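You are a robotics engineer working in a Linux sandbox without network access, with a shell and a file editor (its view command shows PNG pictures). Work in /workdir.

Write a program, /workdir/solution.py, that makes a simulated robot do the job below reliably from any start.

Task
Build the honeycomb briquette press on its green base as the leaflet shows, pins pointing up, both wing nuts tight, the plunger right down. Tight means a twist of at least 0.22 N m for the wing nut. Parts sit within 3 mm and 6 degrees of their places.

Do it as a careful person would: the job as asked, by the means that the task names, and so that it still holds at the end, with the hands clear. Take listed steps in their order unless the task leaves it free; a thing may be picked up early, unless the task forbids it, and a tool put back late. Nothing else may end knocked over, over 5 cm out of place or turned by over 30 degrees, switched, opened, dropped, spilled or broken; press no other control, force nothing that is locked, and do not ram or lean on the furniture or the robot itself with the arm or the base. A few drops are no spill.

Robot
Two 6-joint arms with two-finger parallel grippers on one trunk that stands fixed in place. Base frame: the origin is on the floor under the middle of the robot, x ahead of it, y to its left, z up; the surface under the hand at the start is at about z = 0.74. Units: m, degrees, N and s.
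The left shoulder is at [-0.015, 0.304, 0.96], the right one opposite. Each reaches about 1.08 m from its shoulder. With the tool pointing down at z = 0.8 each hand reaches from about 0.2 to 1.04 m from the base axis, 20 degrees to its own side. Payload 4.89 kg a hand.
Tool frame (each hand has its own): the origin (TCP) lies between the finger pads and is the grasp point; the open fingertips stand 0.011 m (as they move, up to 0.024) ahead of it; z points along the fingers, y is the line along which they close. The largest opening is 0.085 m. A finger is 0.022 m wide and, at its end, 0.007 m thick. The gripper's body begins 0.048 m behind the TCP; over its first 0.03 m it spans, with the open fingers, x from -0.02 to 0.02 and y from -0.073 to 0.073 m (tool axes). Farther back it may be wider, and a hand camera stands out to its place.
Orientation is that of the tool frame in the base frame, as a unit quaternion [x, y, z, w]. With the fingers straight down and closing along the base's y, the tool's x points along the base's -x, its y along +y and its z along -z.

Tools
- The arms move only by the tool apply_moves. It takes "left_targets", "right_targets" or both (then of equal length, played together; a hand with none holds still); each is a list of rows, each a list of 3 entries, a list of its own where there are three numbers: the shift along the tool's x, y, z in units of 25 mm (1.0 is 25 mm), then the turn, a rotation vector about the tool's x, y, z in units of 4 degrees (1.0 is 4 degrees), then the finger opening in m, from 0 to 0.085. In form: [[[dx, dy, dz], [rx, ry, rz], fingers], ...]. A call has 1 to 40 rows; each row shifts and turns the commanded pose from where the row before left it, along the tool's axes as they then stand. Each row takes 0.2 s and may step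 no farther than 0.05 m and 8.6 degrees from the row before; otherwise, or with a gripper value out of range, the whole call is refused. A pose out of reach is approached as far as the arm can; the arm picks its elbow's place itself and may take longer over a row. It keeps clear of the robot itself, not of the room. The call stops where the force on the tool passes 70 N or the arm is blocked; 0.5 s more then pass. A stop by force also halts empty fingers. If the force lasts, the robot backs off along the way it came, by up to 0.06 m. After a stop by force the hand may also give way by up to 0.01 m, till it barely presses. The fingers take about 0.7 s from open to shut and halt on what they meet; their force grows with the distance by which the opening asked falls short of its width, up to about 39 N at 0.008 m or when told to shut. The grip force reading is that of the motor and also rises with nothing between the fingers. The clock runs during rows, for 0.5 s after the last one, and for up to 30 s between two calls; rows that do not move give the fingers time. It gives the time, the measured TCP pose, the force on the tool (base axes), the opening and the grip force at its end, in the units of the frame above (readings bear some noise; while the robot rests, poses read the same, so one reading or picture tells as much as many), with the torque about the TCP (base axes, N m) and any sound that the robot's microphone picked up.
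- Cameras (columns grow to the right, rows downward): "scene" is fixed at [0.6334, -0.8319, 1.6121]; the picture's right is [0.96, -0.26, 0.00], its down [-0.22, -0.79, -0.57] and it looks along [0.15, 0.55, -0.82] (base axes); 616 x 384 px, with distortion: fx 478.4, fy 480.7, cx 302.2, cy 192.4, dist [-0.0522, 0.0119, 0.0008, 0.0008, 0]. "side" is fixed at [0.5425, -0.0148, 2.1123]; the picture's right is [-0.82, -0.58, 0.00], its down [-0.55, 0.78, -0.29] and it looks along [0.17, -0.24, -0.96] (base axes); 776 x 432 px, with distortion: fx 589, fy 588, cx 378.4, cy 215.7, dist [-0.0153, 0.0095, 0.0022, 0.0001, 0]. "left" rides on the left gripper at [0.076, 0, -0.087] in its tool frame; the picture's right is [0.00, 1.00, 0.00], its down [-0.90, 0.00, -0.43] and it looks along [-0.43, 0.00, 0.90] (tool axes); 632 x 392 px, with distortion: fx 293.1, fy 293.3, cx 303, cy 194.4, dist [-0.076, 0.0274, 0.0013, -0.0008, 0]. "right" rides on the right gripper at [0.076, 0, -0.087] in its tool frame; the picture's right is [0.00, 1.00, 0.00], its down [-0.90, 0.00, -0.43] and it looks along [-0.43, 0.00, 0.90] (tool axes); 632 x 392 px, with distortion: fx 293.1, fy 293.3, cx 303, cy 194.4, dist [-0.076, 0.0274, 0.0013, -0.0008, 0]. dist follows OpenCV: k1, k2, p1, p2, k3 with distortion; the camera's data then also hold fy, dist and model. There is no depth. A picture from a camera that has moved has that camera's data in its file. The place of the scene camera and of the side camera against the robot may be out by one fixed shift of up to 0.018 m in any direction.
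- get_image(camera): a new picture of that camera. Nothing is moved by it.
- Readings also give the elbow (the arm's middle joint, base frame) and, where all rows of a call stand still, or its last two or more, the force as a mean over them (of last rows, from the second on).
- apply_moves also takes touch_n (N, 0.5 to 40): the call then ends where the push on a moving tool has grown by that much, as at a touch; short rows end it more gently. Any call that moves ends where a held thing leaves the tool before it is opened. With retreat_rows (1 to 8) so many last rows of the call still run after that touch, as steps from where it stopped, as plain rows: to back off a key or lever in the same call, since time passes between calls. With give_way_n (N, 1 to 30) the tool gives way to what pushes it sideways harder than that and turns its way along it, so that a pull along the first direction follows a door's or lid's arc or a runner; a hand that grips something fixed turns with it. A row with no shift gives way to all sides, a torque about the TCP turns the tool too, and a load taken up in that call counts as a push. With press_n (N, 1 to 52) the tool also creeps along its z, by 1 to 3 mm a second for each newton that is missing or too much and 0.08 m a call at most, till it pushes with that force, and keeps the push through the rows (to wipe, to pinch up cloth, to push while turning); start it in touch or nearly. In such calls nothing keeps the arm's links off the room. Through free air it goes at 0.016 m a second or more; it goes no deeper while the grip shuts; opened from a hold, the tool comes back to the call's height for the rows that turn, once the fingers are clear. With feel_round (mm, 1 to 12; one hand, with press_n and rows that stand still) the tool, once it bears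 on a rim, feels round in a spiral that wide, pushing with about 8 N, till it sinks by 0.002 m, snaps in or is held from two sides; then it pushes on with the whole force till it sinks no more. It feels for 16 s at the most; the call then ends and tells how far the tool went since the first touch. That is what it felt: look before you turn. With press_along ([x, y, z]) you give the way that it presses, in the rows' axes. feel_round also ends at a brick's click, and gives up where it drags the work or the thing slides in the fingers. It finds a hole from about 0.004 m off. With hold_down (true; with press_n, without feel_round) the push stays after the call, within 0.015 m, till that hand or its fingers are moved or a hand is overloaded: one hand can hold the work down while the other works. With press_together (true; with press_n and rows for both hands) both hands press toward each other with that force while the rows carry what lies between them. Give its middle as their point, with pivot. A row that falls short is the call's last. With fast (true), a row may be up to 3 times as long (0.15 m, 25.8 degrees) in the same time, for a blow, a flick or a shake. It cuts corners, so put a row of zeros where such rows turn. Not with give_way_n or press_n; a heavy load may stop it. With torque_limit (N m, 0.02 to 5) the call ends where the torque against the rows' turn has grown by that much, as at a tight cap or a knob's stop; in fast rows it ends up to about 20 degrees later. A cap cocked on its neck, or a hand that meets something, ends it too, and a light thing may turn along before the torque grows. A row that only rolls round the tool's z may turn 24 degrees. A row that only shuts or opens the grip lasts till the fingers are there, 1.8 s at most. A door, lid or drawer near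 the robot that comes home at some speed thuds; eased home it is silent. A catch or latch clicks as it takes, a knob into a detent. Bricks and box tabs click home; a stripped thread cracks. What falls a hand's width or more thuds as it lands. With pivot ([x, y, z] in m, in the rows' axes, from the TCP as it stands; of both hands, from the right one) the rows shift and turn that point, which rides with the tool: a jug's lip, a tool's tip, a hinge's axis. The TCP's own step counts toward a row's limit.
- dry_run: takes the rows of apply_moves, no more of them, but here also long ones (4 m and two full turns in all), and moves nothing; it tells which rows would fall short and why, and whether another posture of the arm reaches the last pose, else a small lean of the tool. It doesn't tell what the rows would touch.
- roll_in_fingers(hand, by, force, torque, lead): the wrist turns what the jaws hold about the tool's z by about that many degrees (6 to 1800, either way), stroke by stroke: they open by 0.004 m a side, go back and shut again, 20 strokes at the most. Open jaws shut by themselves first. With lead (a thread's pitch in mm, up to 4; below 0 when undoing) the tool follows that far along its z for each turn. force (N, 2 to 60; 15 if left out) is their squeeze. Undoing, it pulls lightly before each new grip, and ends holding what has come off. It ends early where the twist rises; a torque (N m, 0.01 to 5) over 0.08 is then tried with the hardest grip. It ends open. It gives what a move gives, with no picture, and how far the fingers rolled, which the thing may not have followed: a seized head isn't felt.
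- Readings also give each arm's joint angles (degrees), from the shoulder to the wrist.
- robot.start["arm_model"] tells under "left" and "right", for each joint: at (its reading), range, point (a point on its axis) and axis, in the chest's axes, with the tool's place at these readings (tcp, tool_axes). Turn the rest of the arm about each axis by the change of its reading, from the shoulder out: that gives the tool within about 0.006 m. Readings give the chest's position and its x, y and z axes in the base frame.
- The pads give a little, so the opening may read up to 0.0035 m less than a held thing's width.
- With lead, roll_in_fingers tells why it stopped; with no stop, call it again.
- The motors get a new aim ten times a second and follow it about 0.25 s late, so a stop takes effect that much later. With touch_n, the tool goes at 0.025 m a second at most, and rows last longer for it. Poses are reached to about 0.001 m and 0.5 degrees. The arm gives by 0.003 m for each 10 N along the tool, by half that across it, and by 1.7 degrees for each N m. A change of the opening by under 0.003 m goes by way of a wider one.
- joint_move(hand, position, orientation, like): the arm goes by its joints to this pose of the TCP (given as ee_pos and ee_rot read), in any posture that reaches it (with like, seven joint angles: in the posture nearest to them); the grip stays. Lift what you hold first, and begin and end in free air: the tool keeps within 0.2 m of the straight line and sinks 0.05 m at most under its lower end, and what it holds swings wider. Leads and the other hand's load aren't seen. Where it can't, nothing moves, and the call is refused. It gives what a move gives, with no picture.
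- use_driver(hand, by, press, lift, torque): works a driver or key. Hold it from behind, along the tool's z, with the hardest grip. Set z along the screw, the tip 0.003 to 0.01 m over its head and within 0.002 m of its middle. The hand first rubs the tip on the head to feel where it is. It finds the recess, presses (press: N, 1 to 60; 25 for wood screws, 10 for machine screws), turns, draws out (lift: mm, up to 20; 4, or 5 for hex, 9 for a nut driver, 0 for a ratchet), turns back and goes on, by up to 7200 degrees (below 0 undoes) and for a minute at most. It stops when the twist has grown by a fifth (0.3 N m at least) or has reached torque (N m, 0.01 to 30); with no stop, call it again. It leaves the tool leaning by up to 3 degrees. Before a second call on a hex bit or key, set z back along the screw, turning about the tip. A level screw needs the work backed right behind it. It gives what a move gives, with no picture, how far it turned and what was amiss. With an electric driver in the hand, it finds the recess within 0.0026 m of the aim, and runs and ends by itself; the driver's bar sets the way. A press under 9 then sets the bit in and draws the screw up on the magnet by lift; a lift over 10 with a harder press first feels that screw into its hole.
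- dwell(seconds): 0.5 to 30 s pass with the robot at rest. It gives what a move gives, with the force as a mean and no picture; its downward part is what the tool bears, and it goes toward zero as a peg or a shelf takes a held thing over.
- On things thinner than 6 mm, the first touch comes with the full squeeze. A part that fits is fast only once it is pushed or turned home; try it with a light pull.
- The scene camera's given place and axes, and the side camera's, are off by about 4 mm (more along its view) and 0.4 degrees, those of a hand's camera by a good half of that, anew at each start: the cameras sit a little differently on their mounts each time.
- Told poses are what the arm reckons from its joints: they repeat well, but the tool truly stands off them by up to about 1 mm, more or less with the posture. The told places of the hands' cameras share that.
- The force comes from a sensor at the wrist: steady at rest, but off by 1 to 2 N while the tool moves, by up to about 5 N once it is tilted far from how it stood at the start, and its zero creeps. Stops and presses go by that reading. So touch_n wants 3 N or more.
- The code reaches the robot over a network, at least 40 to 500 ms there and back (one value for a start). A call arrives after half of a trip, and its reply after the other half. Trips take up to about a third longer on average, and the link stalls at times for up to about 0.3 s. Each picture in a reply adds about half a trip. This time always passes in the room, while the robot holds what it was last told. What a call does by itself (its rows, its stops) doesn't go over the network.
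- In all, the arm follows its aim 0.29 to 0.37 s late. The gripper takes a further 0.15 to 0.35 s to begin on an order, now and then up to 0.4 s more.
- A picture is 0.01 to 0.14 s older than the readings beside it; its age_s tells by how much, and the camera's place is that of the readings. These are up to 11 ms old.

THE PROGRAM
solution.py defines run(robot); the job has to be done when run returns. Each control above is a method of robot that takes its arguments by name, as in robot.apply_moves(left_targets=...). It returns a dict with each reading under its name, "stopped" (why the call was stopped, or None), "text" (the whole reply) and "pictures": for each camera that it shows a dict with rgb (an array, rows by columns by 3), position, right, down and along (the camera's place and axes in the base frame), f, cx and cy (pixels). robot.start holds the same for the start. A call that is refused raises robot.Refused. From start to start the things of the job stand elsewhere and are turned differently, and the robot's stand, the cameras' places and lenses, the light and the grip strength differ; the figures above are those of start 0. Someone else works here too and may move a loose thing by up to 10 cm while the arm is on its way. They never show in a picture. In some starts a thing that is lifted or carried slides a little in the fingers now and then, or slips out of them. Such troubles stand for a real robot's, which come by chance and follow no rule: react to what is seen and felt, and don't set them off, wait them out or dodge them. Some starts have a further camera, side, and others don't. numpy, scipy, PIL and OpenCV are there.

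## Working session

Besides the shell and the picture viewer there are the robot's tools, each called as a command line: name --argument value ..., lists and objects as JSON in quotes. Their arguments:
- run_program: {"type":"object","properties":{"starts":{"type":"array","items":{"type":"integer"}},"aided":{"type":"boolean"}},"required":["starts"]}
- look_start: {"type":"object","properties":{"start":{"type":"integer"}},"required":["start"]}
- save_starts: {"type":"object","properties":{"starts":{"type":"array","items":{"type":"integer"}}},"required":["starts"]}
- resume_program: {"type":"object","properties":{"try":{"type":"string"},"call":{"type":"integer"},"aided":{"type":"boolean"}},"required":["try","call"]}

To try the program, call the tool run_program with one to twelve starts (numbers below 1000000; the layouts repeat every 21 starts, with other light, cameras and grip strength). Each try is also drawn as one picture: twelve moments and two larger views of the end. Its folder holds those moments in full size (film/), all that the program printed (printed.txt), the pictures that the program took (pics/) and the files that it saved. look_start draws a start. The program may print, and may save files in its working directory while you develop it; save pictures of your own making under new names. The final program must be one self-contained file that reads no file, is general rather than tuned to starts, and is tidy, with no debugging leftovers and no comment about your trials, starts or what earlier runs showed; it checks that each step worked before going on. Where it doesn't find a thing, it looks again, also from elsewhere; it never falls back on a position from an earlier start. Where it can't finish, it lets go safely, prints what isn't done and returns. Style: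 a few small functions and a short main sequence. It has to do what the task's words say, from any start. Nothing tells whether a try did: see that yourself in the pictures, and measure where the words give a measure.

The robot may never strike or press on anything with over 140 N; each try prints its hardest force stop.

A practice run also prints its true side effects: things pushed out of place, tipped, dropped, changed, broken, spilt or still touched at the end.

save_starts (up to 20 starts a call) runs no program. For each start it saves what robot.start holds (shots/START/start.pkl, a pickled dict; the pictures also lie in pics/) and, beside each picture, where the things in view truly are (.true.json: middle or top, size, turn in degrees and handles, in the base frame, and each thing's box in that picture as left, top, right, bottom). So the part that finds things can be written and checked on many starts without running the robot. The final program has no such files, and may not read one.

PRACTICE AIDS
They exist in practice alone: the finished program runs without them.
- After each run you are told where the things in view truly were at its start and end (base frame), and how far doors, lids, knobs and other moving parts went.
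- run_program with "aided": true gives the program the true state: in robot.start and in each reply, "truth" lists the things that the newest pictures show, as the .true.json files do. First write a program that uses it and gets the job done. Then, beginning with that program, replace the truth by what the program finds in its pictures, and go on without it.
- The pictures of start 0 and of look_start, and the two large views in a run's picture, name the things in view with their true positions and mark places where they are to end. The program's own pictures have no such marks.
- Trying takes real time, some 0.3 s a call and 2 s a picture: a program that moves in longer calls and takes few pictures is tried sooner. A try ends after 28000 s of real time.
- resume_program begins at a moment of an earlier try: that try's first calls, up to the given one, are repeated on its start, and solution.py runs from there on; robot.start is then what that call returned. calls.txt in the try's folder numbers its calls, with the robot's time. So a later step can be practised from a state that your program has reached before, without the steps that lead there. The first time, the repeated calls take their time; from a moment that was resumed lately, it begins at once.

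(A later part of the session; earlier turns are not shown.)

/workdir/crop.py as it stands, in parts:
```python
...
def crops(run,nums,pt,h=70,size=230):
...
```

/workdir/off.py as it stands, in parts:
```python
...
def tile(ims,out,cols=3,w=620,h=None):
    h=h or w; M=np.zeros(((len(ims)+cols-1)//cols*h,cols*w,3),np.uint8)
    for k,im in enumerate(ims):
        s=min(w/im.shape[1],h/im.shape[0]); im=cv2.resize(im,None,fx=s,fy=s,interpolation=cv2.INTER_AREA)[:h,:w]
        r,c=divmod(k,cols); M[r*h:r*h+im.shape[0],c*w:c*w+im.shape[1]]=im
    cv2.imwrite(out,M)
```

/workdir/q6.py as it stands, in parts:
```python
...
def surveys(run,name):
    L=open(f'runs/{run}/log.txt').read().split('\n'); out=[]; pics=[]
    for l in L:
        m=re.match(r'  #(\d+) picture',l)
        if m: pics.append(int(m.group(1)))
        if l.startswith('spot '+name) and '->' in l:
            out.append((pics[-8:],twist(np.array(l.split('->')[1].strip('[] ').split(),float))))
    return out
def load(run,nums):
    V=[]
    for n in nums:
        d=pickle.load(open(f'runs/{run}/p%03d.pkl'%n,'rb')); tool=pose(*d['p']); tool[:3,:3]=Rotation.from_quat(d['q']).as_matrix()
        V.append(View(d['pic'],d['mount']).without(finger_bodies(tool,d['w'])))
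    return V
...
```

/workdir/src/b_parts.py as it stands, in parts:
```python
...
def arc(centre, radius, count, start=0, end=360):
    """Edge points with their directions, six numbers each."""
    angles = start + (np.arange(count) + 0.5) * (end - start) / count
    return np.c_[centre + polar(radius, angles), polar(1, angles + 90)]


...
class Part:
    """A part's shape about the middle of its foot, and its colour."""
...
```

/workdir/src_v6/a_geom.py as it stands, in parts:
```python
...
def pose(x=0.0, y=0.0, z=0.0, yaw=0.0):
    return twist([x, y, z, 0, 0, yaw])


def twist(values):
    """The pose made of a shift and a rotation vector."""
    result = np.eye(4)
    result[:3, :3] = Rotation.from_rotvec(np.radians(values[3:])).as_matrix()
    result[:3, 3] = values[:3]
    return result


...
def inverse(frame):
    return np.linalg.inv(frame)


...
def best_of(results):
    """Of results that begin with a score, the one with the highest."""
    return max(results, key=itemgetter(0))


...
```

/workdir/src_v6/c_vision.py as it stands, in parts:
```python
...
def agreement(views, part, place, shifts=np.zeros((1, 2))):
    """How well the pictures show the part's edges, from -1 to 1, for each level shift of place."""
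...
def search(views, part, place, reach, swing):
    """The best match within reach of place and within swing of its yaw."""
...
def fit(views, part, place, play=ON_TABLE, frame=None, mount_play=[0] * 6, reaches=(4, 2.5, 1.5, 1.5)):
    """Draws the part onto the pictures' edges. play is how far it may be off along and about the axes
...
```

```bash
cd /workdir && cat src/g_job.py; cat mk.sh dev_tail* x7.py x7a.py ev.sh
```

```text
# ---------------------------------------------------------------- the wing nuts

PITCH = 0.00125
TIGHT = 0.45                    # N m, as read while turning
NUT_SEAT = 0.011                # on the barrel's ear, over the base


def half_turn(hand, axis):
    """Turns the nut on, to half a turn past axis; tells whether it came tight on the way."""
    idle, start = hand.torque[2], wrap(yaw_of(inverse(axis) @ hand.aim) - 75) + 75
    helix = [axis @ pose(z=PITCH * angle / 360, yaw=angle) for angle in np.linspace(start, 180, 14)[1:]]
    if hand.follow(helix, loaded=True, torque_limit=0.25) and hand.torque[2] - idle < 0.2:
        return False
    for _ in range(12):
        hand.follow([hand.aim @ pose(yaw=turn) for turn in (1.5, 3)], loaded=True)
        if hand.torque[2] - idle > TIGHT:
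            return True
    raise Trouble("the nut neither runs freely nor comes tight")


def regrip(hand, axis):
    """Opens, rises over the wings, turns back and grips the nut again."""
    hand.opening, hand.held = BY_WINGS.release, 0.0
    up = raised(axis, 0.013)
    back = [up @ pose(yaw=angle) for angle in [180, *range(180, -1, -20), 0]]
    hand.follow([hand.aim] * 4 + back + [raised(axis, 0.006), axis])
    hand.fingers(0)
    if abs(hand.width - BY_WINGS.width) > 0.002 or hand.tool[2, 3] - axis[2, 3] > 0.003:
        raise Trouble("the fingers missed the wings")


def screw_down(bench, nut, seat):
    """Screws the held nut down its stud till it is tight. The fingertips stay above the stud."""
    hand, home = bench.hand, seat @ BY_WINGS.grasp
    axis = pose(*(hand.aim - home)[:3, 3]) @ home
    for _ in range(24):
        start = hand.tool
        if half_turn(hand, axis):
            log('tight', _, 'dz %.1f' % (1e3 * (hand.tool - home)[2, 3]))
            nut.place = pose(*seat[:3, 3], heading(-hand.tool[:3, 0]))
            if (hand.tool - home)[2, 3] > 0.003:
                raise Trouble("the nut binds before it is down")
            return
        if inverse(axis)[0] @ start[:, 0] > 0.9:
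            axis[:2, 3] = (start[:2, 3] + hand.tool[:2, 3]) / 2
        axis[2, 3] = max(axis[2, 3] - 0.7 * PITCH, home[2, 3] + 0.0008)
        regrip(hand, axis)
    raise Trouble("the nut does not come tight")


def stud_seat(bench, side):
    """A nut's seat, turned so that the wrist has half a turn ahead of it."""
    spot = apply(bench.base, [side * STUD, 0, NUT_SEAT])
    return pose(*spot, heading(spot - SHOULDER) + 40)


# ---------------------------------------------------------------- the job

def room_for(way, place, points):
    """The gap that the best of these grasps leaves to the points."""
    return max(room(turned @ way.grasp, way.opening, points) for turned in way.around(place))


def clear_nuts(bench):
    """Moves a nut outward if the base, or later the barrel, would keep the hand from it."""
    press = apply(bench.base, np.vstack([BASE.solid, BARREL.solid + [0, 0, 0.006]]))
    for nut in bench.nuts:
        for _ in range(6):
            bench.locate(nut)
            if not nut.fallen and room_for(BY_WINGS, nut.place, press) > 0.004:
                break
            with suppress(Trouble):
                fetch_out(bench, nut, BY_WINGS)


def clear_plunger(bench, spot):
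    """Moves the plunger to spot if the hand would meet it at the nuts."""
    bench.locate(bench.plunger)
    points = apply(bench.plunger.place, PLUNGER.solid)
    places = [stud_seat(bench, side) @ pose(yaw=yaw) for side in (-1, 1) for yaw in ROUND]
    gap = min([room(place @ BY_WINGS.grasp, BY_WINGS.opening, points) for place in places]
              + [room_for(BY_WINGS, nut.place, points) for nut in bench.nuts])
    log('plunger gap', gap)
    if gap < 0.008:
        bearing = heading(spot[:3, 3] - bench.base[:3, 3])
        install(bench, bench.plunger, BY_HANDLE, BY_HANDLE.around(pose(*spot[:3, 3], bearing)))


def pin_seats(bench):
    """For each hole, from the far side toward the rack, the seats at which the camera has a free view."""
    rack = pose(*np.mean([pin.place[:3, 3] for pin in bench.pins], axis=0))
    holes = sorted((bench.base @ pose(*hole[:2], -0.014) for hole in HOLES), key=lambda hole: -apart(hole, rack))
    return [sorted((hole @ pose(yaw=yaw) for yaw in ROUND[::4]), key=lambda seat: apart(seat @ pose(-0.08), rack))[:2]
            for hole in holes]


def fit_plate(bench):
    clear_nuts(bench)
    install_flush(bench, bench.plate, BY_EAR, 0, pose(0.064, 0, 0.006))


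def fit_pins(bench):
    bench.review()
    holes = pin_seats(bench)
    for _ in range(3):
        for pin in sorted(bench.pins, key=lambda pin: apart(pin.place, bench.base)):
            empty = [seats for seats in holes if not any(seated(other, seats) for other in bench.pins)]
            if not any(seated(pin, seats) for seats in holes):
                install(bench, pin, BY_SHANK, empty[0], others=[seats[0] for seats in empty[1:]])
        bench.review()
        if all(any(seated(pin, seats) for pin in bench.pins) for seats in holes):
            return
    raise Trouble("the pins do not stay in their holes")


def fit_barrel(bench):
    vacated = bench.barrel.place
    install_flush(bench, bench.barrel, BY_WALL, 0.006, pose(0.0465, 0, 0.07))
    clear_plunger(bench, vacated)


def fit_nuts(bench):
    for nut, side in zip(sorted(bench.nuts, key=lambda nut: apart(nut.place, stud_seat(bench, 1))), (1, -1)):
        install(bench, nut, BY_WINGS, [stud_seat(bench, side)], screw_down)


def fit_collar(bench):
    install(bench, bench.collar, BY_RIM, BY_RIM.around(raised(bench.base, 0.066)))


def fit_plunger(bench):
    install_flush(bench, bench.plunger, BY_HANDLE, 0.006, pose(0, 0.02, 0.143))


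def run(robot):
    steps = {"lifting plate": fit_plate, "pins": fit_pins, "barrel": fit_barrel,
             "wing nuts": fit_nuts, "collar": fit_collar, "plunger": fit_plunger}
    hand = Hand(robot)
    try:
        bench = Bench(hand)
        for name in list(steps):
            steps[name](bench)
            del steps[name]
    except (Trouble, robot.Refused) as trouble:
        log('GIVE UP', trouble)
        print(f"Stopped: {trouble}. Not fitted: {', '.join(steps)}.")
    hand.rise(0.1)
#!/bin/bash
# mk.sh [extra files] : development build
cd /workdir; cat src/*.py "$@" dev_tail.py > solution.py; python3 -m py_compile solution.py


# ---- development wrapper
import pickle, traceback, os
np.set_printoptions(precision=4, suppress=True, linewidth=200)
_LOG = []
def log(*a):
    _LOG.append(' '.join(str(x) for x in a))
def mm(T):
    d = untwist(T); return '[%.1f %.1f %.1f | %.1f %.1f %.1f]' % (*(d[:3] * 1e3), *d[3:])
class _Spy:
    def __init__(s, r): s.Refused = r.Refused; s.r = r; s.start = r.start; s.n = 0; s.last = r.start
    def __getattr__(s, name):
        f = getattr(s.r, name)
        def g(**k):
            s.n += 1
            out = f(**k)
            if name == 'get_image':
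                pic = out['pictures'][k['camera']]; L = s.last
                pickle.dump(dict(pic=pic, p=L['right_ee_pos'], q=L['right_ee_rot'], w=L['right_gripper_width'], mount=_H[0].mount if _H else None), open('p%03d.pkl' % s.n, 'wb'))
                log('  #%d picture' % s.n)
            elif name == 'dry_run': log('  #%d dry' % s.n, out['text'][:200])
            else:
                s.last = out
                o = {a: b for a, b in k.items() if a != 'right_targets'}
                extra = [l for l in out['text'].split('\n') if not l.startswith(('left', 'right', 'chest', 'time'))]
                log('  #%d' % s.n, name[:5], len(k.get('right_targets', [])), o or '', 't%.1f' % out['time'], out['right_ee_pos'], 'F', out['right_force'], 'T', out['right_ft_torque'], 'w', out['right_gripper_width'], out['right_gripper_force'], 'q6', out['right_joint angles'][-1], ' '.join(extra).replace('the force on the tool changed by as much as was asked; the commanded pose now lies on the row\'s line, as far along as the tool got', 'TOUCH')[:400])
            return out
        return g
_H = []
_init = Hand.__init__
def _init2(self, robot): _init(self, robot); _H.append(self)
Hand.__init__ = _init2
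_run = run
def run(robot):
    try: _run(_Spy(robot))
    except Exception:
        log(traceback.format_exc()); print(traceback.format_exc()[-600:])
    finally: open('log.txt', 'w').write('\n'.join(_LOG) + '\n')


# ---- experiment: let go mid-carry
_set_down, _N, _R = set_down, {}, []
def set_down(bench, thing, way, seats):
    hand = bench.hand
    if not _R: _R.append(np.random.default_rng(SEED + int(abs(hand.robot.start['left_ee_pos'][1]) * 1e6 + bench.base[0, 3] * 1e7)))
    key = thing.part.name
    if seats[0] is thing.place or apart(seats[0], bench.base) > 0.09: return _set_down(bench, thing, way, seats)
    _N[key] = _N.get(key, -1) + 1
    if _N[key] not in DROPS.get(key, ()): return _set_down(bench, thing, way, seats)
    share = _R[0].uniform(0.15, 1.0)
    seat = bench.easiest(thing, seats, inverse(thing.grip), way.release)
    hand.rise(0.015, step=0.005)
    path = [hand.aim]
    for g in bench.route(thing, raised(seat, way.entry + 0.016) @ inverse(thing.grip)): path += between(path[-1], g, 0.03)
    k = int(share * (len(path) - 1))
    path = path + path[-1:] * 4
    steps = [untwist(inverse(a) @ b) for a, b in zip(path, path[1:])]
    rows = [[list(s[:3] / 0.025), list(s[3:] / 4), 0 if i < k - 1 else way.width + 0.012] for i, s in enumerate(steps)][:k + 4]
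    hand.note(hand.robot.apply_moves(right_targets=rows[:40])); hand.aim = hand.tool; hand.held = 0
    log('DROPPED', key, '%.2f' % share, untwist(hand.tool @ thing.grip))
    raise Trouble('dropped on purpose')
SEED = 1
DROPS = {'pin': (1, 5), 'wing nut': (0, 2)}
#!/bin/bash
# ev.sh run-prefix : events of each start
for d in runs/$1*; do echo "== $d"; grep -E "^(DROPPED|spot.*->|TROUBLE|GIVE|shove|free seat|sight|Traceback${2:+|$2})" $d/log.txt | grep -v purpose | sed -E 's/ +/ /g; s/\[ /[/g; s/^(spot [a-z ]+) \[([-0-9.]*)[^]]*\] ([-0-9.]+) .* (tilt [0-9]+)/\1 \2 \3 \4/; s/([0-9]\.[0-9]{3})[0-9]+/\1/g; s/([0-9]{2})\.[0-9]+/\1/g' | cut -c1-130; done
```

```bash
cd /workdir && cp -r src src_v7 && ls runs | tail -30 && cat crop.py q8.py q9.py show.py p0.py ed.py && ./ev.sh 022 | head -120
```

```text
017_start2
017_start3
018_start13
018_start2
018_start3
018_start4
019_start13
019_start17
019_start3
019_start6
019_start9
020_start20
020_start21
020_start22
020_start23
020_start24
020_start25
020_start26
020_start27
021_start22
021_start23
021_start24
021_start25
021_start26
021_start27
022_start28
022_start29
022_start30
022_start31
023_start30
exec(open('q6.py').read().split("if __name__")[0])
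from off import tile
def crops(run,nums,pt,h=70,size=230):
    ims=[]
    for n in nums:
        d=pickle.load(open(f'runs/{run}/p%03d.pkl'%n,'rb')); v=View(d['pic'],d['mount']); u=v.project(np.array([pt]))[0].round().astype(int)
        im=np.pad(d['pic']['rgb'][:,:,::-1],((400,400),(400,400),(0,0)))[u[1]+400-h:u[1]+400+h,u[0]+400-h:u[0]+400+h]
        if im.shape[:2]!=(2*h,2*h): im=np.zeros((2*h,2*h,3),np.uint8)
        ims.append(cv2.resize((255*(im/255.)**0.7).astype(np.uint8),(size,size),interpolation=cv2.INTER_CUBIC))
    return ims
exec(open('p0.py').read())
rng=np.random.default_rng(1)
for _ in range(3):
    t=pose(yaw=rng.uniform(0,360))@twist([0,0,0,*rng.normal(0,30,2),0])@DOWN; print(lean_of(t),lean_of(upright(t)),lean_of(upright(DOWN)))
for S in (2,1,6):
    b=bench_of(S); b.barrel.place=raised(b.base,0.006)
    for p,h in zip(b.pins,HOLES): p.place=b.base@pose(*h[:2],-0.014)
    n=b.nuts[0]; tree=cKDTree(b.points(n)[:,:2]); res=[]
    while len(res)<40:
        P=b.table@pose(rng.uniform(-0.17,0.17),rng.uniform(-0.19,0.1),0.0085,rng.uniform(0,360))@twist([0,0,0,90,0,0])
        if tree.query(apply(P,NUT.surface)[:,:2])[0].min()<0.002: continue
        n.place=P; st=best_grasp(b,n,P,standing_ways(n))[0]; an=best_grasp(b,n,P,SPARE_WAYS[NUT.name])[0]
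        res.append('S' if st>-0.001 else 'L' if an>-0.002 else '-')
    print(S,''.join(sorted(res)))
exec(open('p0.py').read())
rng=np.random.default_rng(1)
class H:
    opening=0
    def travel(s,g): pass
    def go(s,g): pass
    def move(s,g,**k): s.aim=g; s.P.append(g); return True
for S in (2,1,6):
    b=bench_of(S); b.barrel.place=raised(b.base,0.006); b.hand=H()
    for p,h in zip(b.pins,HOLES): p.place=b.base@pose(*h[:2],-0.014)
    n=b.nuts[0]; tree=cKDTree(b.points(n)[:,:2]); res=[]
    while len(res)<24:
        P=b.table@pose(rng.uniform(-0.17,0.17),rng.uniform(-0.19,0.1),0.0085,rng.uniform(0,360))@twist([0,0,0,90,0,0])
        if tree.query(apply(P,NUT.surface)[:,:2])[0].min()<0.002: continue
        s=''; P0=P
        for k in range(5):
            n.place=P; st=best_grasp(b,n,P,standing_ways(n))[0]; an=best_grasp(b,n,P,SPARE_WAYS[NUT.name])[0]
            if st>-0.001: s+='S'; break
            if an>-0.002:
                _,way,stance=best_grasp(b,n,P,SPARE_WAYS[NUT.name]); t=time.time()
                seat=free_seat(b,n,way,stance,[replace(w,turns=(0,180)) for w in standing_ways(n)]); s+='L(%.0fmm,%.0fs)'%(1e3*LOG[-1][1],time.time()-t); break
            b.hand.P=[]; shove(b,n); n.lost=False
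            if not b.hand.P: s+='x'; break
            s+='-'; P=pose(*unit((b.hand.P[-1]-b.hand.P[0])[:3,3])*0.046)@P
        res.append(s+('%s'%(inverse(b.base)@P0)[:2,3] if s[-1] in 'x-' else ''))
    print(S,' '.join(res))
import sys,pickle,cv2,numpy as np
from off import tile
d=sys.argv[1]; ims=[]
for n in sys.argv[2:]:
    im=pickle.load(open(f'/workdir/runs/{d}/p%03d.pkl'%int(n),'rb'))['pic']['rgb'][:,:,::-1]
    im=(255*(im/255.)**0.75).astype(np.uint8).copy(); cv2.putText(im,n,(4,16),0,0.6,(0,255,255),1); ims.append(im)
tile(ims,'/workdir/v/a.png',min(3,len(ims)),632,392)
# plan-only bench from the true layout
import pickle,glob,sys,time
for f in sorted(glob.glob('/workdir/src/*.py')): exec(compile(open(f).read(),f,'exec'))
np.set_printoptions(precision=3,suppress=True,linewidth=170)
from truth import truth
LOG=[]
def log(*a): LOG.append(a)
def mm(T): return untwist(T)
BASES=np.array([(0.778,-0.410),(0.813,-0.375),(0.849,-0.339)])
def bench_of(S):
    T=truth(S); b=Bench.__new__(Bench)
    b.base=pickle.load(open('bases.pkl','rb'))[S]; b.table=raised(b.base,-0.022)
    def at(t,d=0): return pose(*t['centre'][:2],t['foot_top_z'][0],t['yaw']+d)
    N={'lifting plate':PLATE,'red press barrel':BARREL,'yellow filling collar':COLLAR,'black plunger':PLUNGER,'wing nut':NUT,'core pin':PIN}
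    b.things=[Thing(p,at(t),False) for n,p in N.items() for t in T if t['name']==n]
    b.plate,b.barrel,b.collar,b.plunger=b.things[:4]; b.nuts=[t for t in b.things if t.part is NUT]; b.pins=[t for t in b.things if t.part is PIN]
    P=np.array([t.place[:3,3] for t in b.pins]); P=P[P[:,0].argsort()]
    b.rack=pose(*(P[0]+P[-1])[:2]/2,b.table[2,3],heading(P[-1]-P[0]))
    b.fixtures=[apply(b.base,BASE.solid),apply(raised(b.plate.place,-0.006),PLATE.solid),apply(b.rack,RACK.solid)]
    b.plate.place=b.base.copy()
    return b
def sub(f,a,b):
    f='/workdir/src/'+f; s=open(f).read(); assert s.count(a)==1,(f,a,s.count(a)); open(f,'w').write(s.replace(a,b))
== runs/022_start28
free seat 0.006 [0.897 -0.431 0.742 0. 0. 104]
DROPPED pin 0.34 [0.780 -0.382 0.785 0.049 -0.100 -86]
spot pin 0.21 0.67 tilt 68 -> [0.690 -0.329 0.744 -73 63 -142]
sight 0.30 +0.055 [-0.7 -0.7 -1.5 | 0.0 -0.0 -0.0]
sight 0.21 +0.030 [-0.4 -0.4 1.5 | 0.0 -0.0 -0.0]
free seat 0.006 [0.714 -0.332 0.740 0. 0. 164]
DROPPED pin 0.95 [0.812 -0.374 0.784 -0.055 0.407 -75 ]
spot pin 0.24 0.79 tilt 91 -> [0.885 -0.401 0.749 12 -115 111]
sight 0.34 +0.024 [-1.4 -0.7 0.0 | -0.0 -0.0 0.0]
sight 0.37 +0.069 [0.0 -0.0 0.0 | -0.0 -0.0 0.0]
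free seat 0.006 [0.981 -0.462 0.746 75 -58 -58]
sight 0.42 +0.061 [-3.0 -0.0 -0.0 | 0.0 0.0 0.0]
sight 0.41 +0.084 [0.0 0.0 -0.5 | 0.0 0.0 0.0]
free seat 0.006 [0.727 -0.515 0.740 0. 0. 14]
DROPPED wing nut 0.35 [0.901 -0.371 0.806 -0.252 0.013 -14]
spot wing nut 0.55 0.48 tilt 1 -> [0.896 -0.404 0.740 0. 0. -46]
DROPPED wing nut 0.90 [0.750 -0.436 0.805 0. -0.116 38]
spot wing nut 0.52 0.45 tilt 0 -> [0.759 -0.446 0.773 0. 0. 21 ]
== runs/022_start29
DROPPED pin 0.91 [0.783 -0.437 0.782 -0.231 0.434 -75 ]
spot pin 0.25 0.63 tilt 108 -> [0.775 -0.483 0.771 -121 59 -95]
sight 0.26 +0.032 [-0.7 -0.7 2.5 | -0.0 0.0 -0.0]
sight 0.26 +0.028 [0.3 0.4 -2.5 | -0.0 0.0 -0.0]
free seat 0.003 [0.695 -0.351 0.745 84 -35 -35]
sight 0.36 +0.058 [2.0 -0.0 2.0 | 0.0 0.0 0.0]
sight 0.39 +0.078 [0.0 0.0 -0.5 | 0.0 0.0 0.0]
free seat 0.005 [0.693 -0.382 0.739 0. 0. 45]
DROPPED pin 0.71 [0.757 -0.428 0.782 0.447 0.251 -14]
spot pin 0.34 0.71 tilt 92 -> [0.703 -0.391 0.746 -77 -49 10]
sight 0.23 -0.007 [-1.2 -0.6 2.0 | -1.7 3.6 0.1]
sight 0.36 +0.062 [1.3 0.7 3.0 | 0.0 0.0 -0.0]
free seat 0.004 [0.639 -0.438 0.745 15 119 119]
sight 0.42 +0.078 [-0.5 0.0 -0.5 | 0.0 -0.0 -0.0]
sight 0.48 +0.112 [0.0 0.0 -0.5 | 0.0 -0.0 -0.0]
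free seat 0.006 [0.707 -0.367 0.739 0. 0. 45]
spot wing nut 0.61 0.55 tilt 1 -> [0.809 -0.600 0.739 0. 0. 21]
DROPPED wing nut 0.29 [0.842 -0.468 0.804 0.123 -0.082 -42]
spot wing nut 0.53 0.5 tilt 2 -> [0.810 -0.491 0.739 0. 0. -78]
DROPPED wing nut 0.79 [0.719 -0.477 0.804 -0.121 -0.137 27]
spot wing nut 0.37 0.48 tilt 90 -> [0.728 -0.502 0.77 -70 -57 5.355]
spot wing nut 0.37 0.57 tilt 91 -> [0.728 -0.501 0.770 81 -95 -123]
shove wing nut 0.000 [0.758 -0.491 0.786 141 -111 0. ] [0.697 -0.506 0.786 141 -111 0. ]
spot wing nut 0.28 0.42 tilt 90 -> [0.728 -0.501 0.769 -69 -57 5.292]
spot wing nut 0.3 0.52 tilt 91 -> [0.728 -0.501 0.769 81 -95 -123]
shove wing nut 0.000 [0.758 -0.491 0.786 141 -111 0. ] [0.697 -0.506 0.786 141 -111 0. ]
spot wing nut 0.23 0.36 tilt 90 -> [0.728 -0.501 0.769 -69 -57 5.687]
spot wing nut 0.29 0.45 tilt 91 -> [0.728 -0.501 0.769 80 -95 -123]
spot wing nut 0.27 0.44 tilt 91 -> [0.728 -0.501 0.770 -69 -59 4.413]
shove wing nut 0.000 [0.758 -0.491 0.786 141 -111 0. ] [0.698 -0.506 0.786 141 -111 0. ]
spot wing nut 0.17 0.28 tilt 90 -> [0.728 -0.501 0.770 79 -95 -123]
spot wing nut 0.18 0.4 tilt 91 -> [0.728 -0.501 0.769 81 -95 -123]
spot wing nut 0.21 0.39 tilt 91 -> [0.728 -0.501 0.769 80 -94 -123]
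spot wing nut 0.29 0.4 tilt 90 -> [0.728 -0.501 0.769 81 -94 -124]
shove wing nut 0.000 [0.758 -0.491 0.786 141 -111 0. ] [0.697 -0.506 0.786 141 -111 0. ]
spot wing nut 0.09 0.21 tilt 135 -> [0.725 -0.465 0.785 -81 136 -65]
spot wing nut 0.12 0.33 tilt 91 -> [0.728 -0.501 0.77 81 -95 -122]
spot wing nut 0.16 0.32 tilt 91 -> [0.728 -0.501 0.770 81 -95 -123]
spot wing nut 0.14 0.33 tilt 90 -> [0.728 -0.501 0.769 80 -94 -124]
shove wing nut 0.000 [0.677 -0.499 0.786 126 -128 -0. ] [0.739 -0.500 0.786 126 -128 -0. ]
spot wing nut 0.05 -0.04 tilt 148 -> [0.728 -0.486 0.780 0. 0. -33]
spot wing nut 0.11 0.33 tilt 30 -> [0.743 -0.482 0.758 -4.228 -37 -132 ]
spot wing nut 0.27 0.25 tilt 136 -> [0.743 -0.480 0.776 0. 0. 77]
spot wing nut 0.23 0.3 tilt 35 -> [0.742 -0.484 0.763 -11 -40 -117]
GIVE UP the wing nut was not found
== runs/022_start30
free seat 0.006 [0.869 -0.459 0.742 0. 0. 134]
DROPPED pin 0.78 [0.840 -0.382 0.784 -0.152 0.200 -15]
spot pin 0.21 0.76 tilt 87 -> [0.729 -0.303 0.768 -97 46 -107]
sight 0.28 -0.053 [0.8 0.7 -1.0 | 1.4 -1.4 0.1]
sight 0.21 -0.023 [-1.0 -1.0 1.5 | -2.8 2.8 -0.2]
free seat 0.005 [0.996 -0.448 0.746 75 -58 -58]
sight 0.46 +0.096 [-0.0 0.0 -1.0 | 0.0 -0.0 0.0]
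sight 0.43 +0.099 [0.0 0.0 0.5 | 0.0 -0.0 0.0]
free seat 0.004 [0.657 -0.387 0.74 0. 0. 14]
TROUBLE pin the hand did not get to its goal
GIVE UP the hand did not get to its goal
== runs/022_start31
free seat 0.006 [0.898 -0.431 0.742 0. 0. 135]
DROPPED pin 0.46 [0.775 -0.343 0.783 0.270 0.175 -37]
spot pin 0.64 0.46 tilt 1 -> [0.740 -0.299 0.739 0. 0. 0.131]
DROPPED pin 0.19 [0.712 -0.346 0.784 -0.031 0.089 -101]
spot pin 0.5 0.68 tilt 67 -> [0.690 -0.330 0.745 4.886 -69 -46]
sight 0.29 -0.022 [-1.0 1.7 4.5 | -0.0 -0.0 -0.0]
sight 0.32 -0.013 [0.2 -0.4 -5.0 | -0.0 -0.0 -0.0]
free seat 0.006 [0.626 -0.363 0.746 41 100 100]
sight 0.33 +0.037 [-1.5 0.1 -0.5 | 0.0 -0.0 0.0]
sight 0.33 +0.059 [0.5 -0.0 -1.0 | 0.0 -0.0 0.0]
free seat 0.006 [0.657 -0.360 0.739 0. 0. 165]
DROPPED wing nut 0.83 [0.875 -0.312 0.805 -0.249 -0.084 47]
spot wing nut 0.42 0.49 tilt 85 -> [0.888 -0.340 0.769 82 46 78]
free seat 0.006 [0.949 -0.439 0.749 77 -41 -44]
TROUBLE wing nut the fingers did not close on it properly
spot wing nut 0.35 0.49 tilt 39 -> [0.882 -0.338 0.766 52 1.735 139]
shove wing nut -0.000 [0.888 -0.371 0.784 22 178 0. ] [0.904 -0.311 0.784 22 178 0. ]
spot wing nut 0.31 0.44 tilt 39 -> [0.882 -0.338 0.766 52 1.956 140]
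spot wing nut 0.39 0.47 tilt 39 -> [0.882 -0.338 0.766 51 3.580 139]
spot wing nut 0.38 0.5 tilt 40 -> [0.882 -0.338 0.766 53 4.059 139]
shove wing nut -0.001 [0.887 -0.381 0.784 18 179 0. ] [0.900 -0.320 0.784 18 179 0. ]
spot wing nut 0.21 0.4 tilt 39 -> [0.886 -0.332 0.767 48 12 131]
spot wing nut 0.29 0.41 tilt 40 -> [0.886 -0.333 0.766 48 14 131]
spot wing nut 0.27 0.42 tilt 39 -> [0.886 -0.333 0.767 48 14 131]
spot wing nut 0.28 0.43 tilt 40 -> [0.886 -0.332 0.767 49 13 130]
free seat 0.006 [0.714 -0.304 0.742 0. 0. 45]
TROUBLE wing nut the fingers did not close on it properly
spot wing nut 0.25 0.31 tilt 38 -> [0.885 -0.331 0.768 51 -6.287 144]
spot wing nut 0.32 0.33 tilt 26 -> [0.887 -0.332 0.765 35 -2.451 148]
spot wing nut 0.33 0.35 tilt 41 -> [0.885 -0.331 0.768 53 -9.803 142]
spot wing nut 0.33 0.35 tilt 42 -> [0.885 -0.331 0.768 56 -7.261 141]
free seat 0.006 [0.714 -0.304 0.742 0. 0. 45]
TROUBLE wing nut the fingers met something
spot wing nut 0.21 0.26 tilt 36 -> [0.885 -0.331 0.767 48 -7.472 145]
spot wing nut 0.24 0.15 tilt 60 -> [0.893 -0.335 0.761 0. 0. -28]
spot wing nut 0.28 0.29 tilt 42 -> [0.885 -0.331 0.768 55 -11 143]
spot wing nut 0.27 0.28 tilt 44 -> [0.884 -0.331 0.769 57 -9.669 142]
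GIVE UP the wing nut was not found
```

```bash
cd /workdir && cat q6.py | head -40; grep -n "spot wing nut\|picture" runs/022_start29/log.txt | tail -130 | head -50 | cut -c1-160; grep -n -A14 "^shove" runs/022_start29/log.txt | head -40 | cut -c1-250
```

```text
exec(open('p0.py').read())
import re
def surveys(run,name):
    L=open(f'runs/{run}/log.txt').read().split('\n'); out=[]; pics=[]
    for l in L:
        m=re.match(r'  #(\d+) picture',l)
        if m: pics.append(int(m.group(1)))
        if l.startswith('spot '+name) and '->' in l:
            out.append((pics[-8:],twist(np.array(l.split('->')[1].strip('[] ').split(),float))))
    return out
def load(run,nums):
    V=[]
    for n in nums:
        d=pickle.load(open(f'runs/{run}/p%03d.pkl'%n,'rb')); tool=pose(*d['p']); tool[:3,:3]=Rotation.from_quat(d['q']).as_matrix()
        V.append(View(d['pic'],d['mount']).without(finger_bodies(tool,d['w'])))
    return V
def desc(P,part=NUT): return 'mid %s low %.4f tilt %.0f slope %.0f head %.0f'%(apply(P,part.middle),apply(P,part.surface)[:,2].min(),tilt_of(P),np.degrees(np.arcsin(P[2,0])),heading(P[:3,2]))
if __name__=='__main__':
  for run in ['021_start23','021_start24','021_start25','021_start26','021_start27']:
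    for nums,P in surveys(run,'wing nut'):
        V=load(run,nums); print(run,nums[0],'%.2f %.2f'%(likeness(V,NUT,P[None])[0],agreement(V,NUT,P)[0]),desc(P))
        Q=fit(V,NUT,P,[0.003]*3+[10]*3,reaches=(4,4,2.5,2.5,1.5,1.5)); print('      fit      %.2f %.2f'%(likeness(V,NUT,Q[None])[0],agreement(V,NUT,Q)[0]),desc(Q))
730:  #564 picture
732:  #566 picture
734:  #568 picture
735:spot wing nut [0.23 0.22 0.22 0.14] 0.36 [  0.7286  -0.5016   0.7698 -69.0319 -57.4186   5.6878] tilt 90 -> [  0.7286  -0.5016   0.7698 -69.0319 -57.4186   
737:  #570 picture
739:  #572 picture
741:  #574 picture
743:  #576 picture
745:  #578 picture
747:  #580 picture
749:  #582 picture
751:  #584 picture
752:spot wing nut [0.29 0.24 0.22 0.21] 0.45 [   0.7288   -0.5017    0.7698   80.8695  -95.2031 -123.1174] tilt 91 -> [   0.7288   -0.5017    0.7698   80.8695  
754:  #586 picture
756:  #588 picture
758:  #590 picture
760:  #592 picture
762:  #594 picture
764:  #596 picture
766:  #598 picture
768:  #600 picture
769:spot wing nut [0.27 0.25 0.25 0.24] 0.44 [  0.7287  -0.5018   0.7701 -69.3557 -59.1415   4.4134] tilt 91 -> [  0.7287  -0.5018   0.7701 -69.3557 -59.1415   
776:  #606 picture
778:  #608 picture
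780:  #610 picture
782:  #612 picture
784:  #614 picture
786:  #616 picture
788:  #618 picture
790:  #620 picture
791:spot wing nut [0.17 0.16 0.14 0.09] 0.28 [   0.7286   -0.5018    0.7702   79.1761  -95.7281 -123.9572] tilt 90 -> [   0.7286   -0.5018    0.7702   79.1761  
793:  #622 picture
795:  #624 picture
797:  #626 picture
799:  #628 picture
801:  #630 picture
803:  #632 picture
805:  #634 picture
807:  #636 picture
808:spot wing nut [0.18 0.18 0.16 0.16] 0.4 [   0.7288   -0.5016    0.7697   81.1958  -95.2682 -123.3549] tilt 91 -> [   0.7288   -0.5016    0.7697   81.1958  -
810:  #638 picture
812:  #640 picture
814:  #642 picture
816:  #644 picture
818:  #646 picture
820:  #648 picture
822:  #650 picture
824:  #652 picture
825:spot wing nut [0.21 0.2  0.2  0.19] 0.39 [   0.7287   -0.5016    0.7697   80.9052  -94.838  -123.3309] tilt 91 -> [   0.7287   -0.5016    0.7697   80.9052  
827:  #654 picture
675:shove wing nut 0.000540443531478375 [   0.7582   -0.4918    0.7868  141.364  -111.428     0.    ] [   0.6979   -0.5063    0.7868  141.364  -111.428     0.    ]
676-  #513 apply 13  t1281.6 [0.7592, -0.4925, 0.8168] F [1.4, -0.4, 0.6] T [0.08, 0.22, 0.01] w 0.0 18.6 q6 -120.5 
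677-  #514 apply 9 {'touch_n': 6} t1284.1 [0.7583, -0.4924, 0.7869] F [1.5, -0.6, 1.0] T [0.11, 0.22, 0.0] w 0.0 18.2 q6 -120.6 
678-  #515 apply 17 {'touch_n': 6} t1285.4 [0.7536, -0.4927, 0.7865] F [3.2, -0.8, 0.8] T [0.21, 0.28, 0.01] w 0.0 18.5 q6 -120.7 stopped in row 3 (right hand): TOUCH
679-  #516 apply 3  t1286.7 [0.7533, -0.4925, 0.8364] F [1.1, -0.5, -0.1] T [0.1, 0.16, 0.01] w 0.0 18.6 q6 -120.7 
680-  #517 apply 29  t1293.3 [0.8061, -0.4384, 1.0114] F [1.4, -0.6, 0.1] T [0.1, 0.18, 0.0] w 0.0848 0.0 q6 33.1 
681-  #518 picture
682-  #519 apply 17  t1297.5 [0.7498, -0.4379, 1.0113] F [1.8, -1.0, 0.6] T [0.17, 0.27, 0.0] w 0.0848 0.1 q6 122.5 
683-  #520 picture
684-  #521 apply 9  t1300.1 [0.7773, -0.41, 0.925] F [1.1, -1.1, 0.4] T [0.17, 0.14, 0.01] w 0.0848 0.1 q6 125.2 
685-  #522 picture
686-  #523 apply 17  t1304.3 [0.7772, -0.41, 0.9251] F [1.2, 0.0, 0.6] T [0.02, 0.18, 0.0] w 0.0852 0.1 q6 35.0 
687-  #524 picture
688-  #525 apply 17  t1308.6 [0.7775, -0.4104, 0.925] F [0.9, -0.1, 0.5] T [0.04, 0.12, 0.01] w 0.0852 0.0 q6 -54.8 
689-  #526 picture
--
714:shove wing nut 0.0005996402098141058 [   0.7582   -0.4918    0.7865  141.4595 -111.3068    0.    ] [   0.6979   -0.5064    0.7865  141.4595 -111.3068    0.    ]
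715-  #549 apply 13  t1398.8 [0.7582, -0.4918, 0.8163] F [1.4, -0.5, 0.8] T [0.1, 0.21, 0.0] w 0.0 18.4 q6 -120.6 
716-  #550 apply 9 {'touch_n': 6} t1401.3 [0.7583, -0.492, 0.7873] F [1.1, -0.6, 1.0] T [0.1, 0.17, -0.01] w 0.0 19.1 q6 -120.5 
717-  #551 apply 17 {'touch_n': 6} t1402.6 [0.7532, -0.4931, 0.788] F [1.9, -0.2, 1.5] T [0.0, 0.16, 0.0] w 0.0 19.3 q6 -120.7 stopped in row 4 (right hand): TOUCH
718-  #552 apply 3  t1403.9 [0.7534, -0.4931, 0.8376] F [1.4, -0.8, 0.2] T [0.14, 0.19, 0.0] w 0.0 18.3 q6 -120.7 
719-  #553 apply 29  t1410.5 [0.8064, -0.4387, 1.0107] F [1.6, -0.1, 0.1] T [0.03, 0.21, -0.02] w 0.0852 0.0 q6 33.0 
720-  #554 picture
721-  #555 apply 17  t1414.7 [0.7496, -0.4388, 1.0114] F [1.3, -0.3, 0.4] T [0.09, 0.17, -0.01] w 0.0852 0.1 q6 122.2 
722-  #556 picture
723-  #557 apply 9  t1417.3 [0.7781, -0.4096, 0.925] F [1.9, -0.6, 0.2] T [0.09, 0.26, 0.0] w 0.0852 0.0 q6 125.0 
724-  #558 picture
725-  #559 apply 17  t1421.5 [0.7781, -0.4096, 0.9251] F [1.5, -1.1, 0.8] T [0.16, 0.22, -0.01] w 0.0852 0.1 q6 34.8 
726-  #560 picture
727-  #561 apply 17  t1425.7 [0.7783, -0.4097, 0.9254] F [1.7, -0.5, 1.1] T [0.1, 0.23, 0.01] w 0.0852 0.0 q6 -54.6 
728-  #562 picture
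--
770:shove wing nut 0.0006777039174728956 [   0.7583   -0.4919    0.7864  141.4817 -111.2786    0.    ] [   0.698    -0.5065    0.7864  141.4817 -111.2786    0.    ]
771-  #601 apply 18  t1570.8 [0.7588, -0.4917, 0.8163] F [1.7, -0.9, 1.0] T [0.14, 0.24, 0.0] w 0.0 18.6 q6 -120.5 
772-  #602 apply 9 {'touch_n': 6} t1573.3 [0.7583, -0.4926, 0.7857] F [1.6, -0.4, 1.2] T [0.09, 0.23, 0.01] w 0.0 18.9 q6 -120.5 
773-  #603 apply 17 {'touch_n': 6} t1574.6 [0.7536, -0.4926, 0.7854] F [3.4, 0.2, 1.0] T [0.07, 0.21, 0.0] w 0.0 18.8 q6 -120.7 stopped in row 3 (right hand): TOUCH
774-  #604 apply 3  t1576.0 [0.7539, -0.4925, 0.8358] F [1.6, -0.7, -0.2] T [0.13, 0.23, -0.01] w 0.0 19.0 q6 -120.6 
775-  #605 apply 29  t1582.5 [0.8056, -0.4387, 1.0111] F [1.6, -1.1, 0.2] T [0.19, 0.23, 0.0] w 0.0852 0.0 q6 32.9 
776-  #606 picture
777-  #607 apply 17  t1586.7 [0.7494, -0.4383, 1.0113] F [2.7, -0.6, 0.3] T [0.13, 0.38, -0.02] w 0.0852 0.1 q6 122.4 
```

```bash
cd /workdir && cat > s1.py <<'E'
exec(open('crop.py').read())
ims=crops('022_start29',[518,520,522,524,526,528,530,532],[0.728,-0.501,0.77],h=60,size=300)
S=surveys('022_start31','wing nut')
ims+=crops('022_start31',S[1][0],[0.882,-0.338,0.77],h=60,size=300)
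tile(ims,'v/a.png',4,300,300)
E
OMP_NUM_THREADS=1 python3 s1.py
```

```text
(no output)
```

View /workdir/v/a.png

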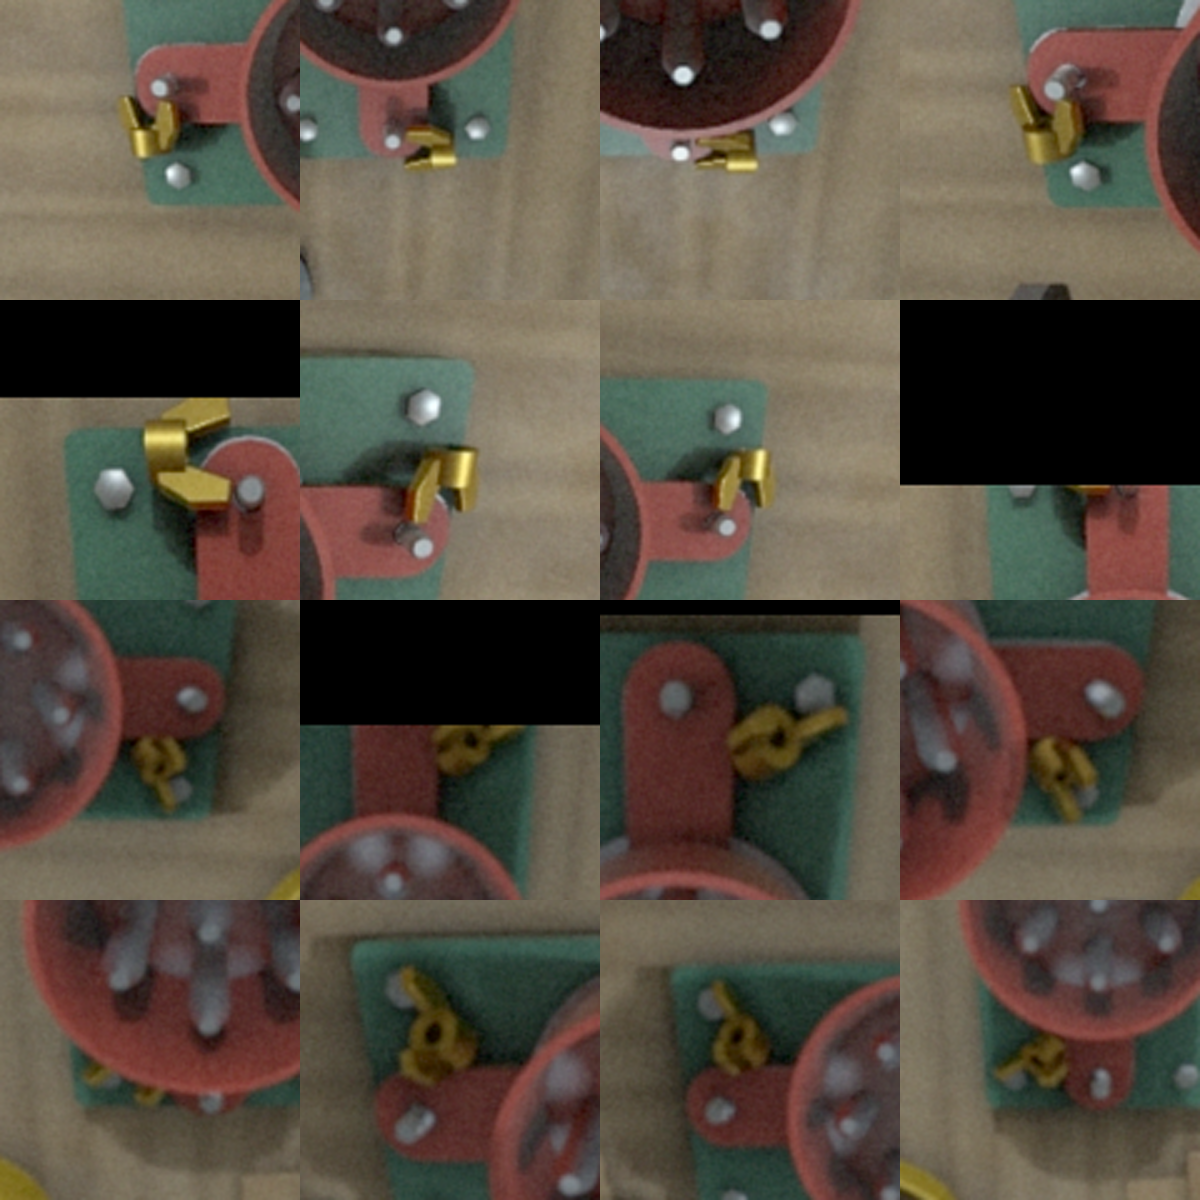

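```bash
cd /workdir && grep -m1 "^base" runs/022_start29/log.txt; cat > s2.py <<'E'
exec(open('crop.py').read())
L=[l for l in open('runs/022_start29/log.txt') if l.startswith('base')][0]
base=twist(np.array(L.split('[')[1].split(']')[0].split(),float))
V=load('022_start29',[518,520,522,524,526,528,530,532])
for sx,sy in product((-1,1),(-1,1)):
    best=[]
    for r in (0.005,0.0055,0.006,0.0065):
      for h in (0.003,0.004,0.005,0.006):
        B=Part('b',arc([0,0,h],r,24),0,rods=[([0,0,0],[0,0,h],r,r)])
        P=search(V,B,base@pose(sx*0.092,sy*0.042),0.006,0); P=fit(V,B,P)
        best.append((agreement(V,B,P)[0],r,h,(inverse(base)@P)[:3,3]))
    print(best_of(best))
for f in sorted(glob.glob('shots/*/start.pkl')):
    s=pickle.load(open(f,'rb')); print(f,s['left_ee_pos'],s['left_ee_rot'],s['right_ee_pos'])
E
OMP_NUM_THREADS=1 python3 s2.py
```

```text
base [ 0.7779 -0.4102  0.7615  0.      0.     45.0356] [-0.0012  0.0012 -0.0017 -0.1708  0.1505  0.3706] [0.8168]
(np.float64(0.7065335729567577), 0.0055, 0.006, array([-0.0896, -0.0415,  0.    ]))
(np.float64(0.7257996185853836), 0.0055, 0.004, array([-0.0899,  0.042 ,  0.    ]))
(np.float64(0.8128174204972102), 0.0055, 0.003, array([ 0.09 , -0.042,  0.   ]))
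(np.float64(0.701247972315235), 0.0055, 0.003, array([0.09  , 0.0422, 0.    ]))
shots/0/start.pkl [0.4743, -0.0057, 1.1034] [-0.001, 1.0, 0.0, 0.0] [0.4769, -0.3918, 1.0313]
shots/1/start.pkl [0.5592, 0.0308, 1.0412] [-0.001, 1.0, 0.0, -0.001] [0.5318, -0.4789, 1.0059]
shots/10/start.pkl [0.5593, 0.0316, 1.0922] [0.0, 1.0, 0.001, -0.001] [0.5821, -0.4786, 1.0633]
shots/11/start.pkl [0.4719, -0.04, 1.102] [0.0, 1.0, 0.0, -0.001] [0.4709, -0.5099, 1.0537]
shots/12/start.pkl [0.5578, 0.0547, 1.0801] [0.0, 1.0, 0.0, 0.0] [0.5112, -0.491, 1.0065]
shots/13/start.pkl [0.5573, 0.0554, 1.0783] [0.0, 1.0, 0.0, 0.0] [0.4823, -0.5122, 1.0424]
shots/14/start.pkl [0.5597, -0.0214, 1.0525] [-0.001, 1.0, -0.001, -0.001] [0.5849, -0.4738, 1.0072]
shots/15/start.pkl [0.5603, 0.0033, 1.0816] [-0.001, 1.0, 0.0, 0.0] [0.4793, -0.4088, 1.1028]
shots/16/start.pkl [0.5604, 0.0108, 1.0751] [-0.001, 1.0, 0.0, 0.0] [0.5529, -0.5253, 1.0573]
shots/17/start.pkl [0.5601, 0.0197, 1.0478] [-0.001, 1.0, 0.0, 0.0] [0.5721, -0.5164, 1.0142]
shots/18/start.pkl [0.5597, 0.0403, 1.0823] [-0.001, 1.0, 0.0, 0.001] [0.4612, -0.4989, 1.0126]
shots/19/start.pkl [0.5562, 0.0694, 1.0435] [0.0, 1.0, 0.0, 0.0] [0.5385, -0.5103, 1.0811]
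shots/2/start.pkl [0.5604, 0.0131, 1.0184] [-0.001, 1.0, 0.0, 0.0] [0.5003, -0.5326, 1.0477]
shots/3/start.pkl [0.5954, 0.0307, 1.005] [0.0, 1.0, 0.0, 0.001] [0.4301, -0.4566, 0.9946]
shots/4/start.pkl [0.561, -0.0032, 1.0578] [-0.001, 1.0, 0.0, 0.001] [0.5601, -0.5737, 1.0492]
shots/5/start.pkl [0.4742, 0.0103, 1.1001] [0.0, 1.0, 0.0, 0.0] [0.4907, -0.3525, 1.0198]
shots/6/start.pkl [0.558, 0.0523, 1.0604] [-0.001, 1.0, 0.0, 0.0] [0.4198, -0.4723, 1.0491]
shots/7/start.pkl [0.56, 0.02, 1.0535] [0.0, 1.0, 0.0, 0.0] [0.5005, -0.4791, 1.0006]
shots/8/start.pkl [0.474, -0.011, 1.104] [-0.001, 1.0, 0.0, 0.0] [0.5399, -0.4909, 1.0261]
shots/9/start.pkl [0.4727, 0.0406, 1.1042] [-0.001, 1.0, 0.0, 0.0] [0.519, -0.449, 1.1037]
```

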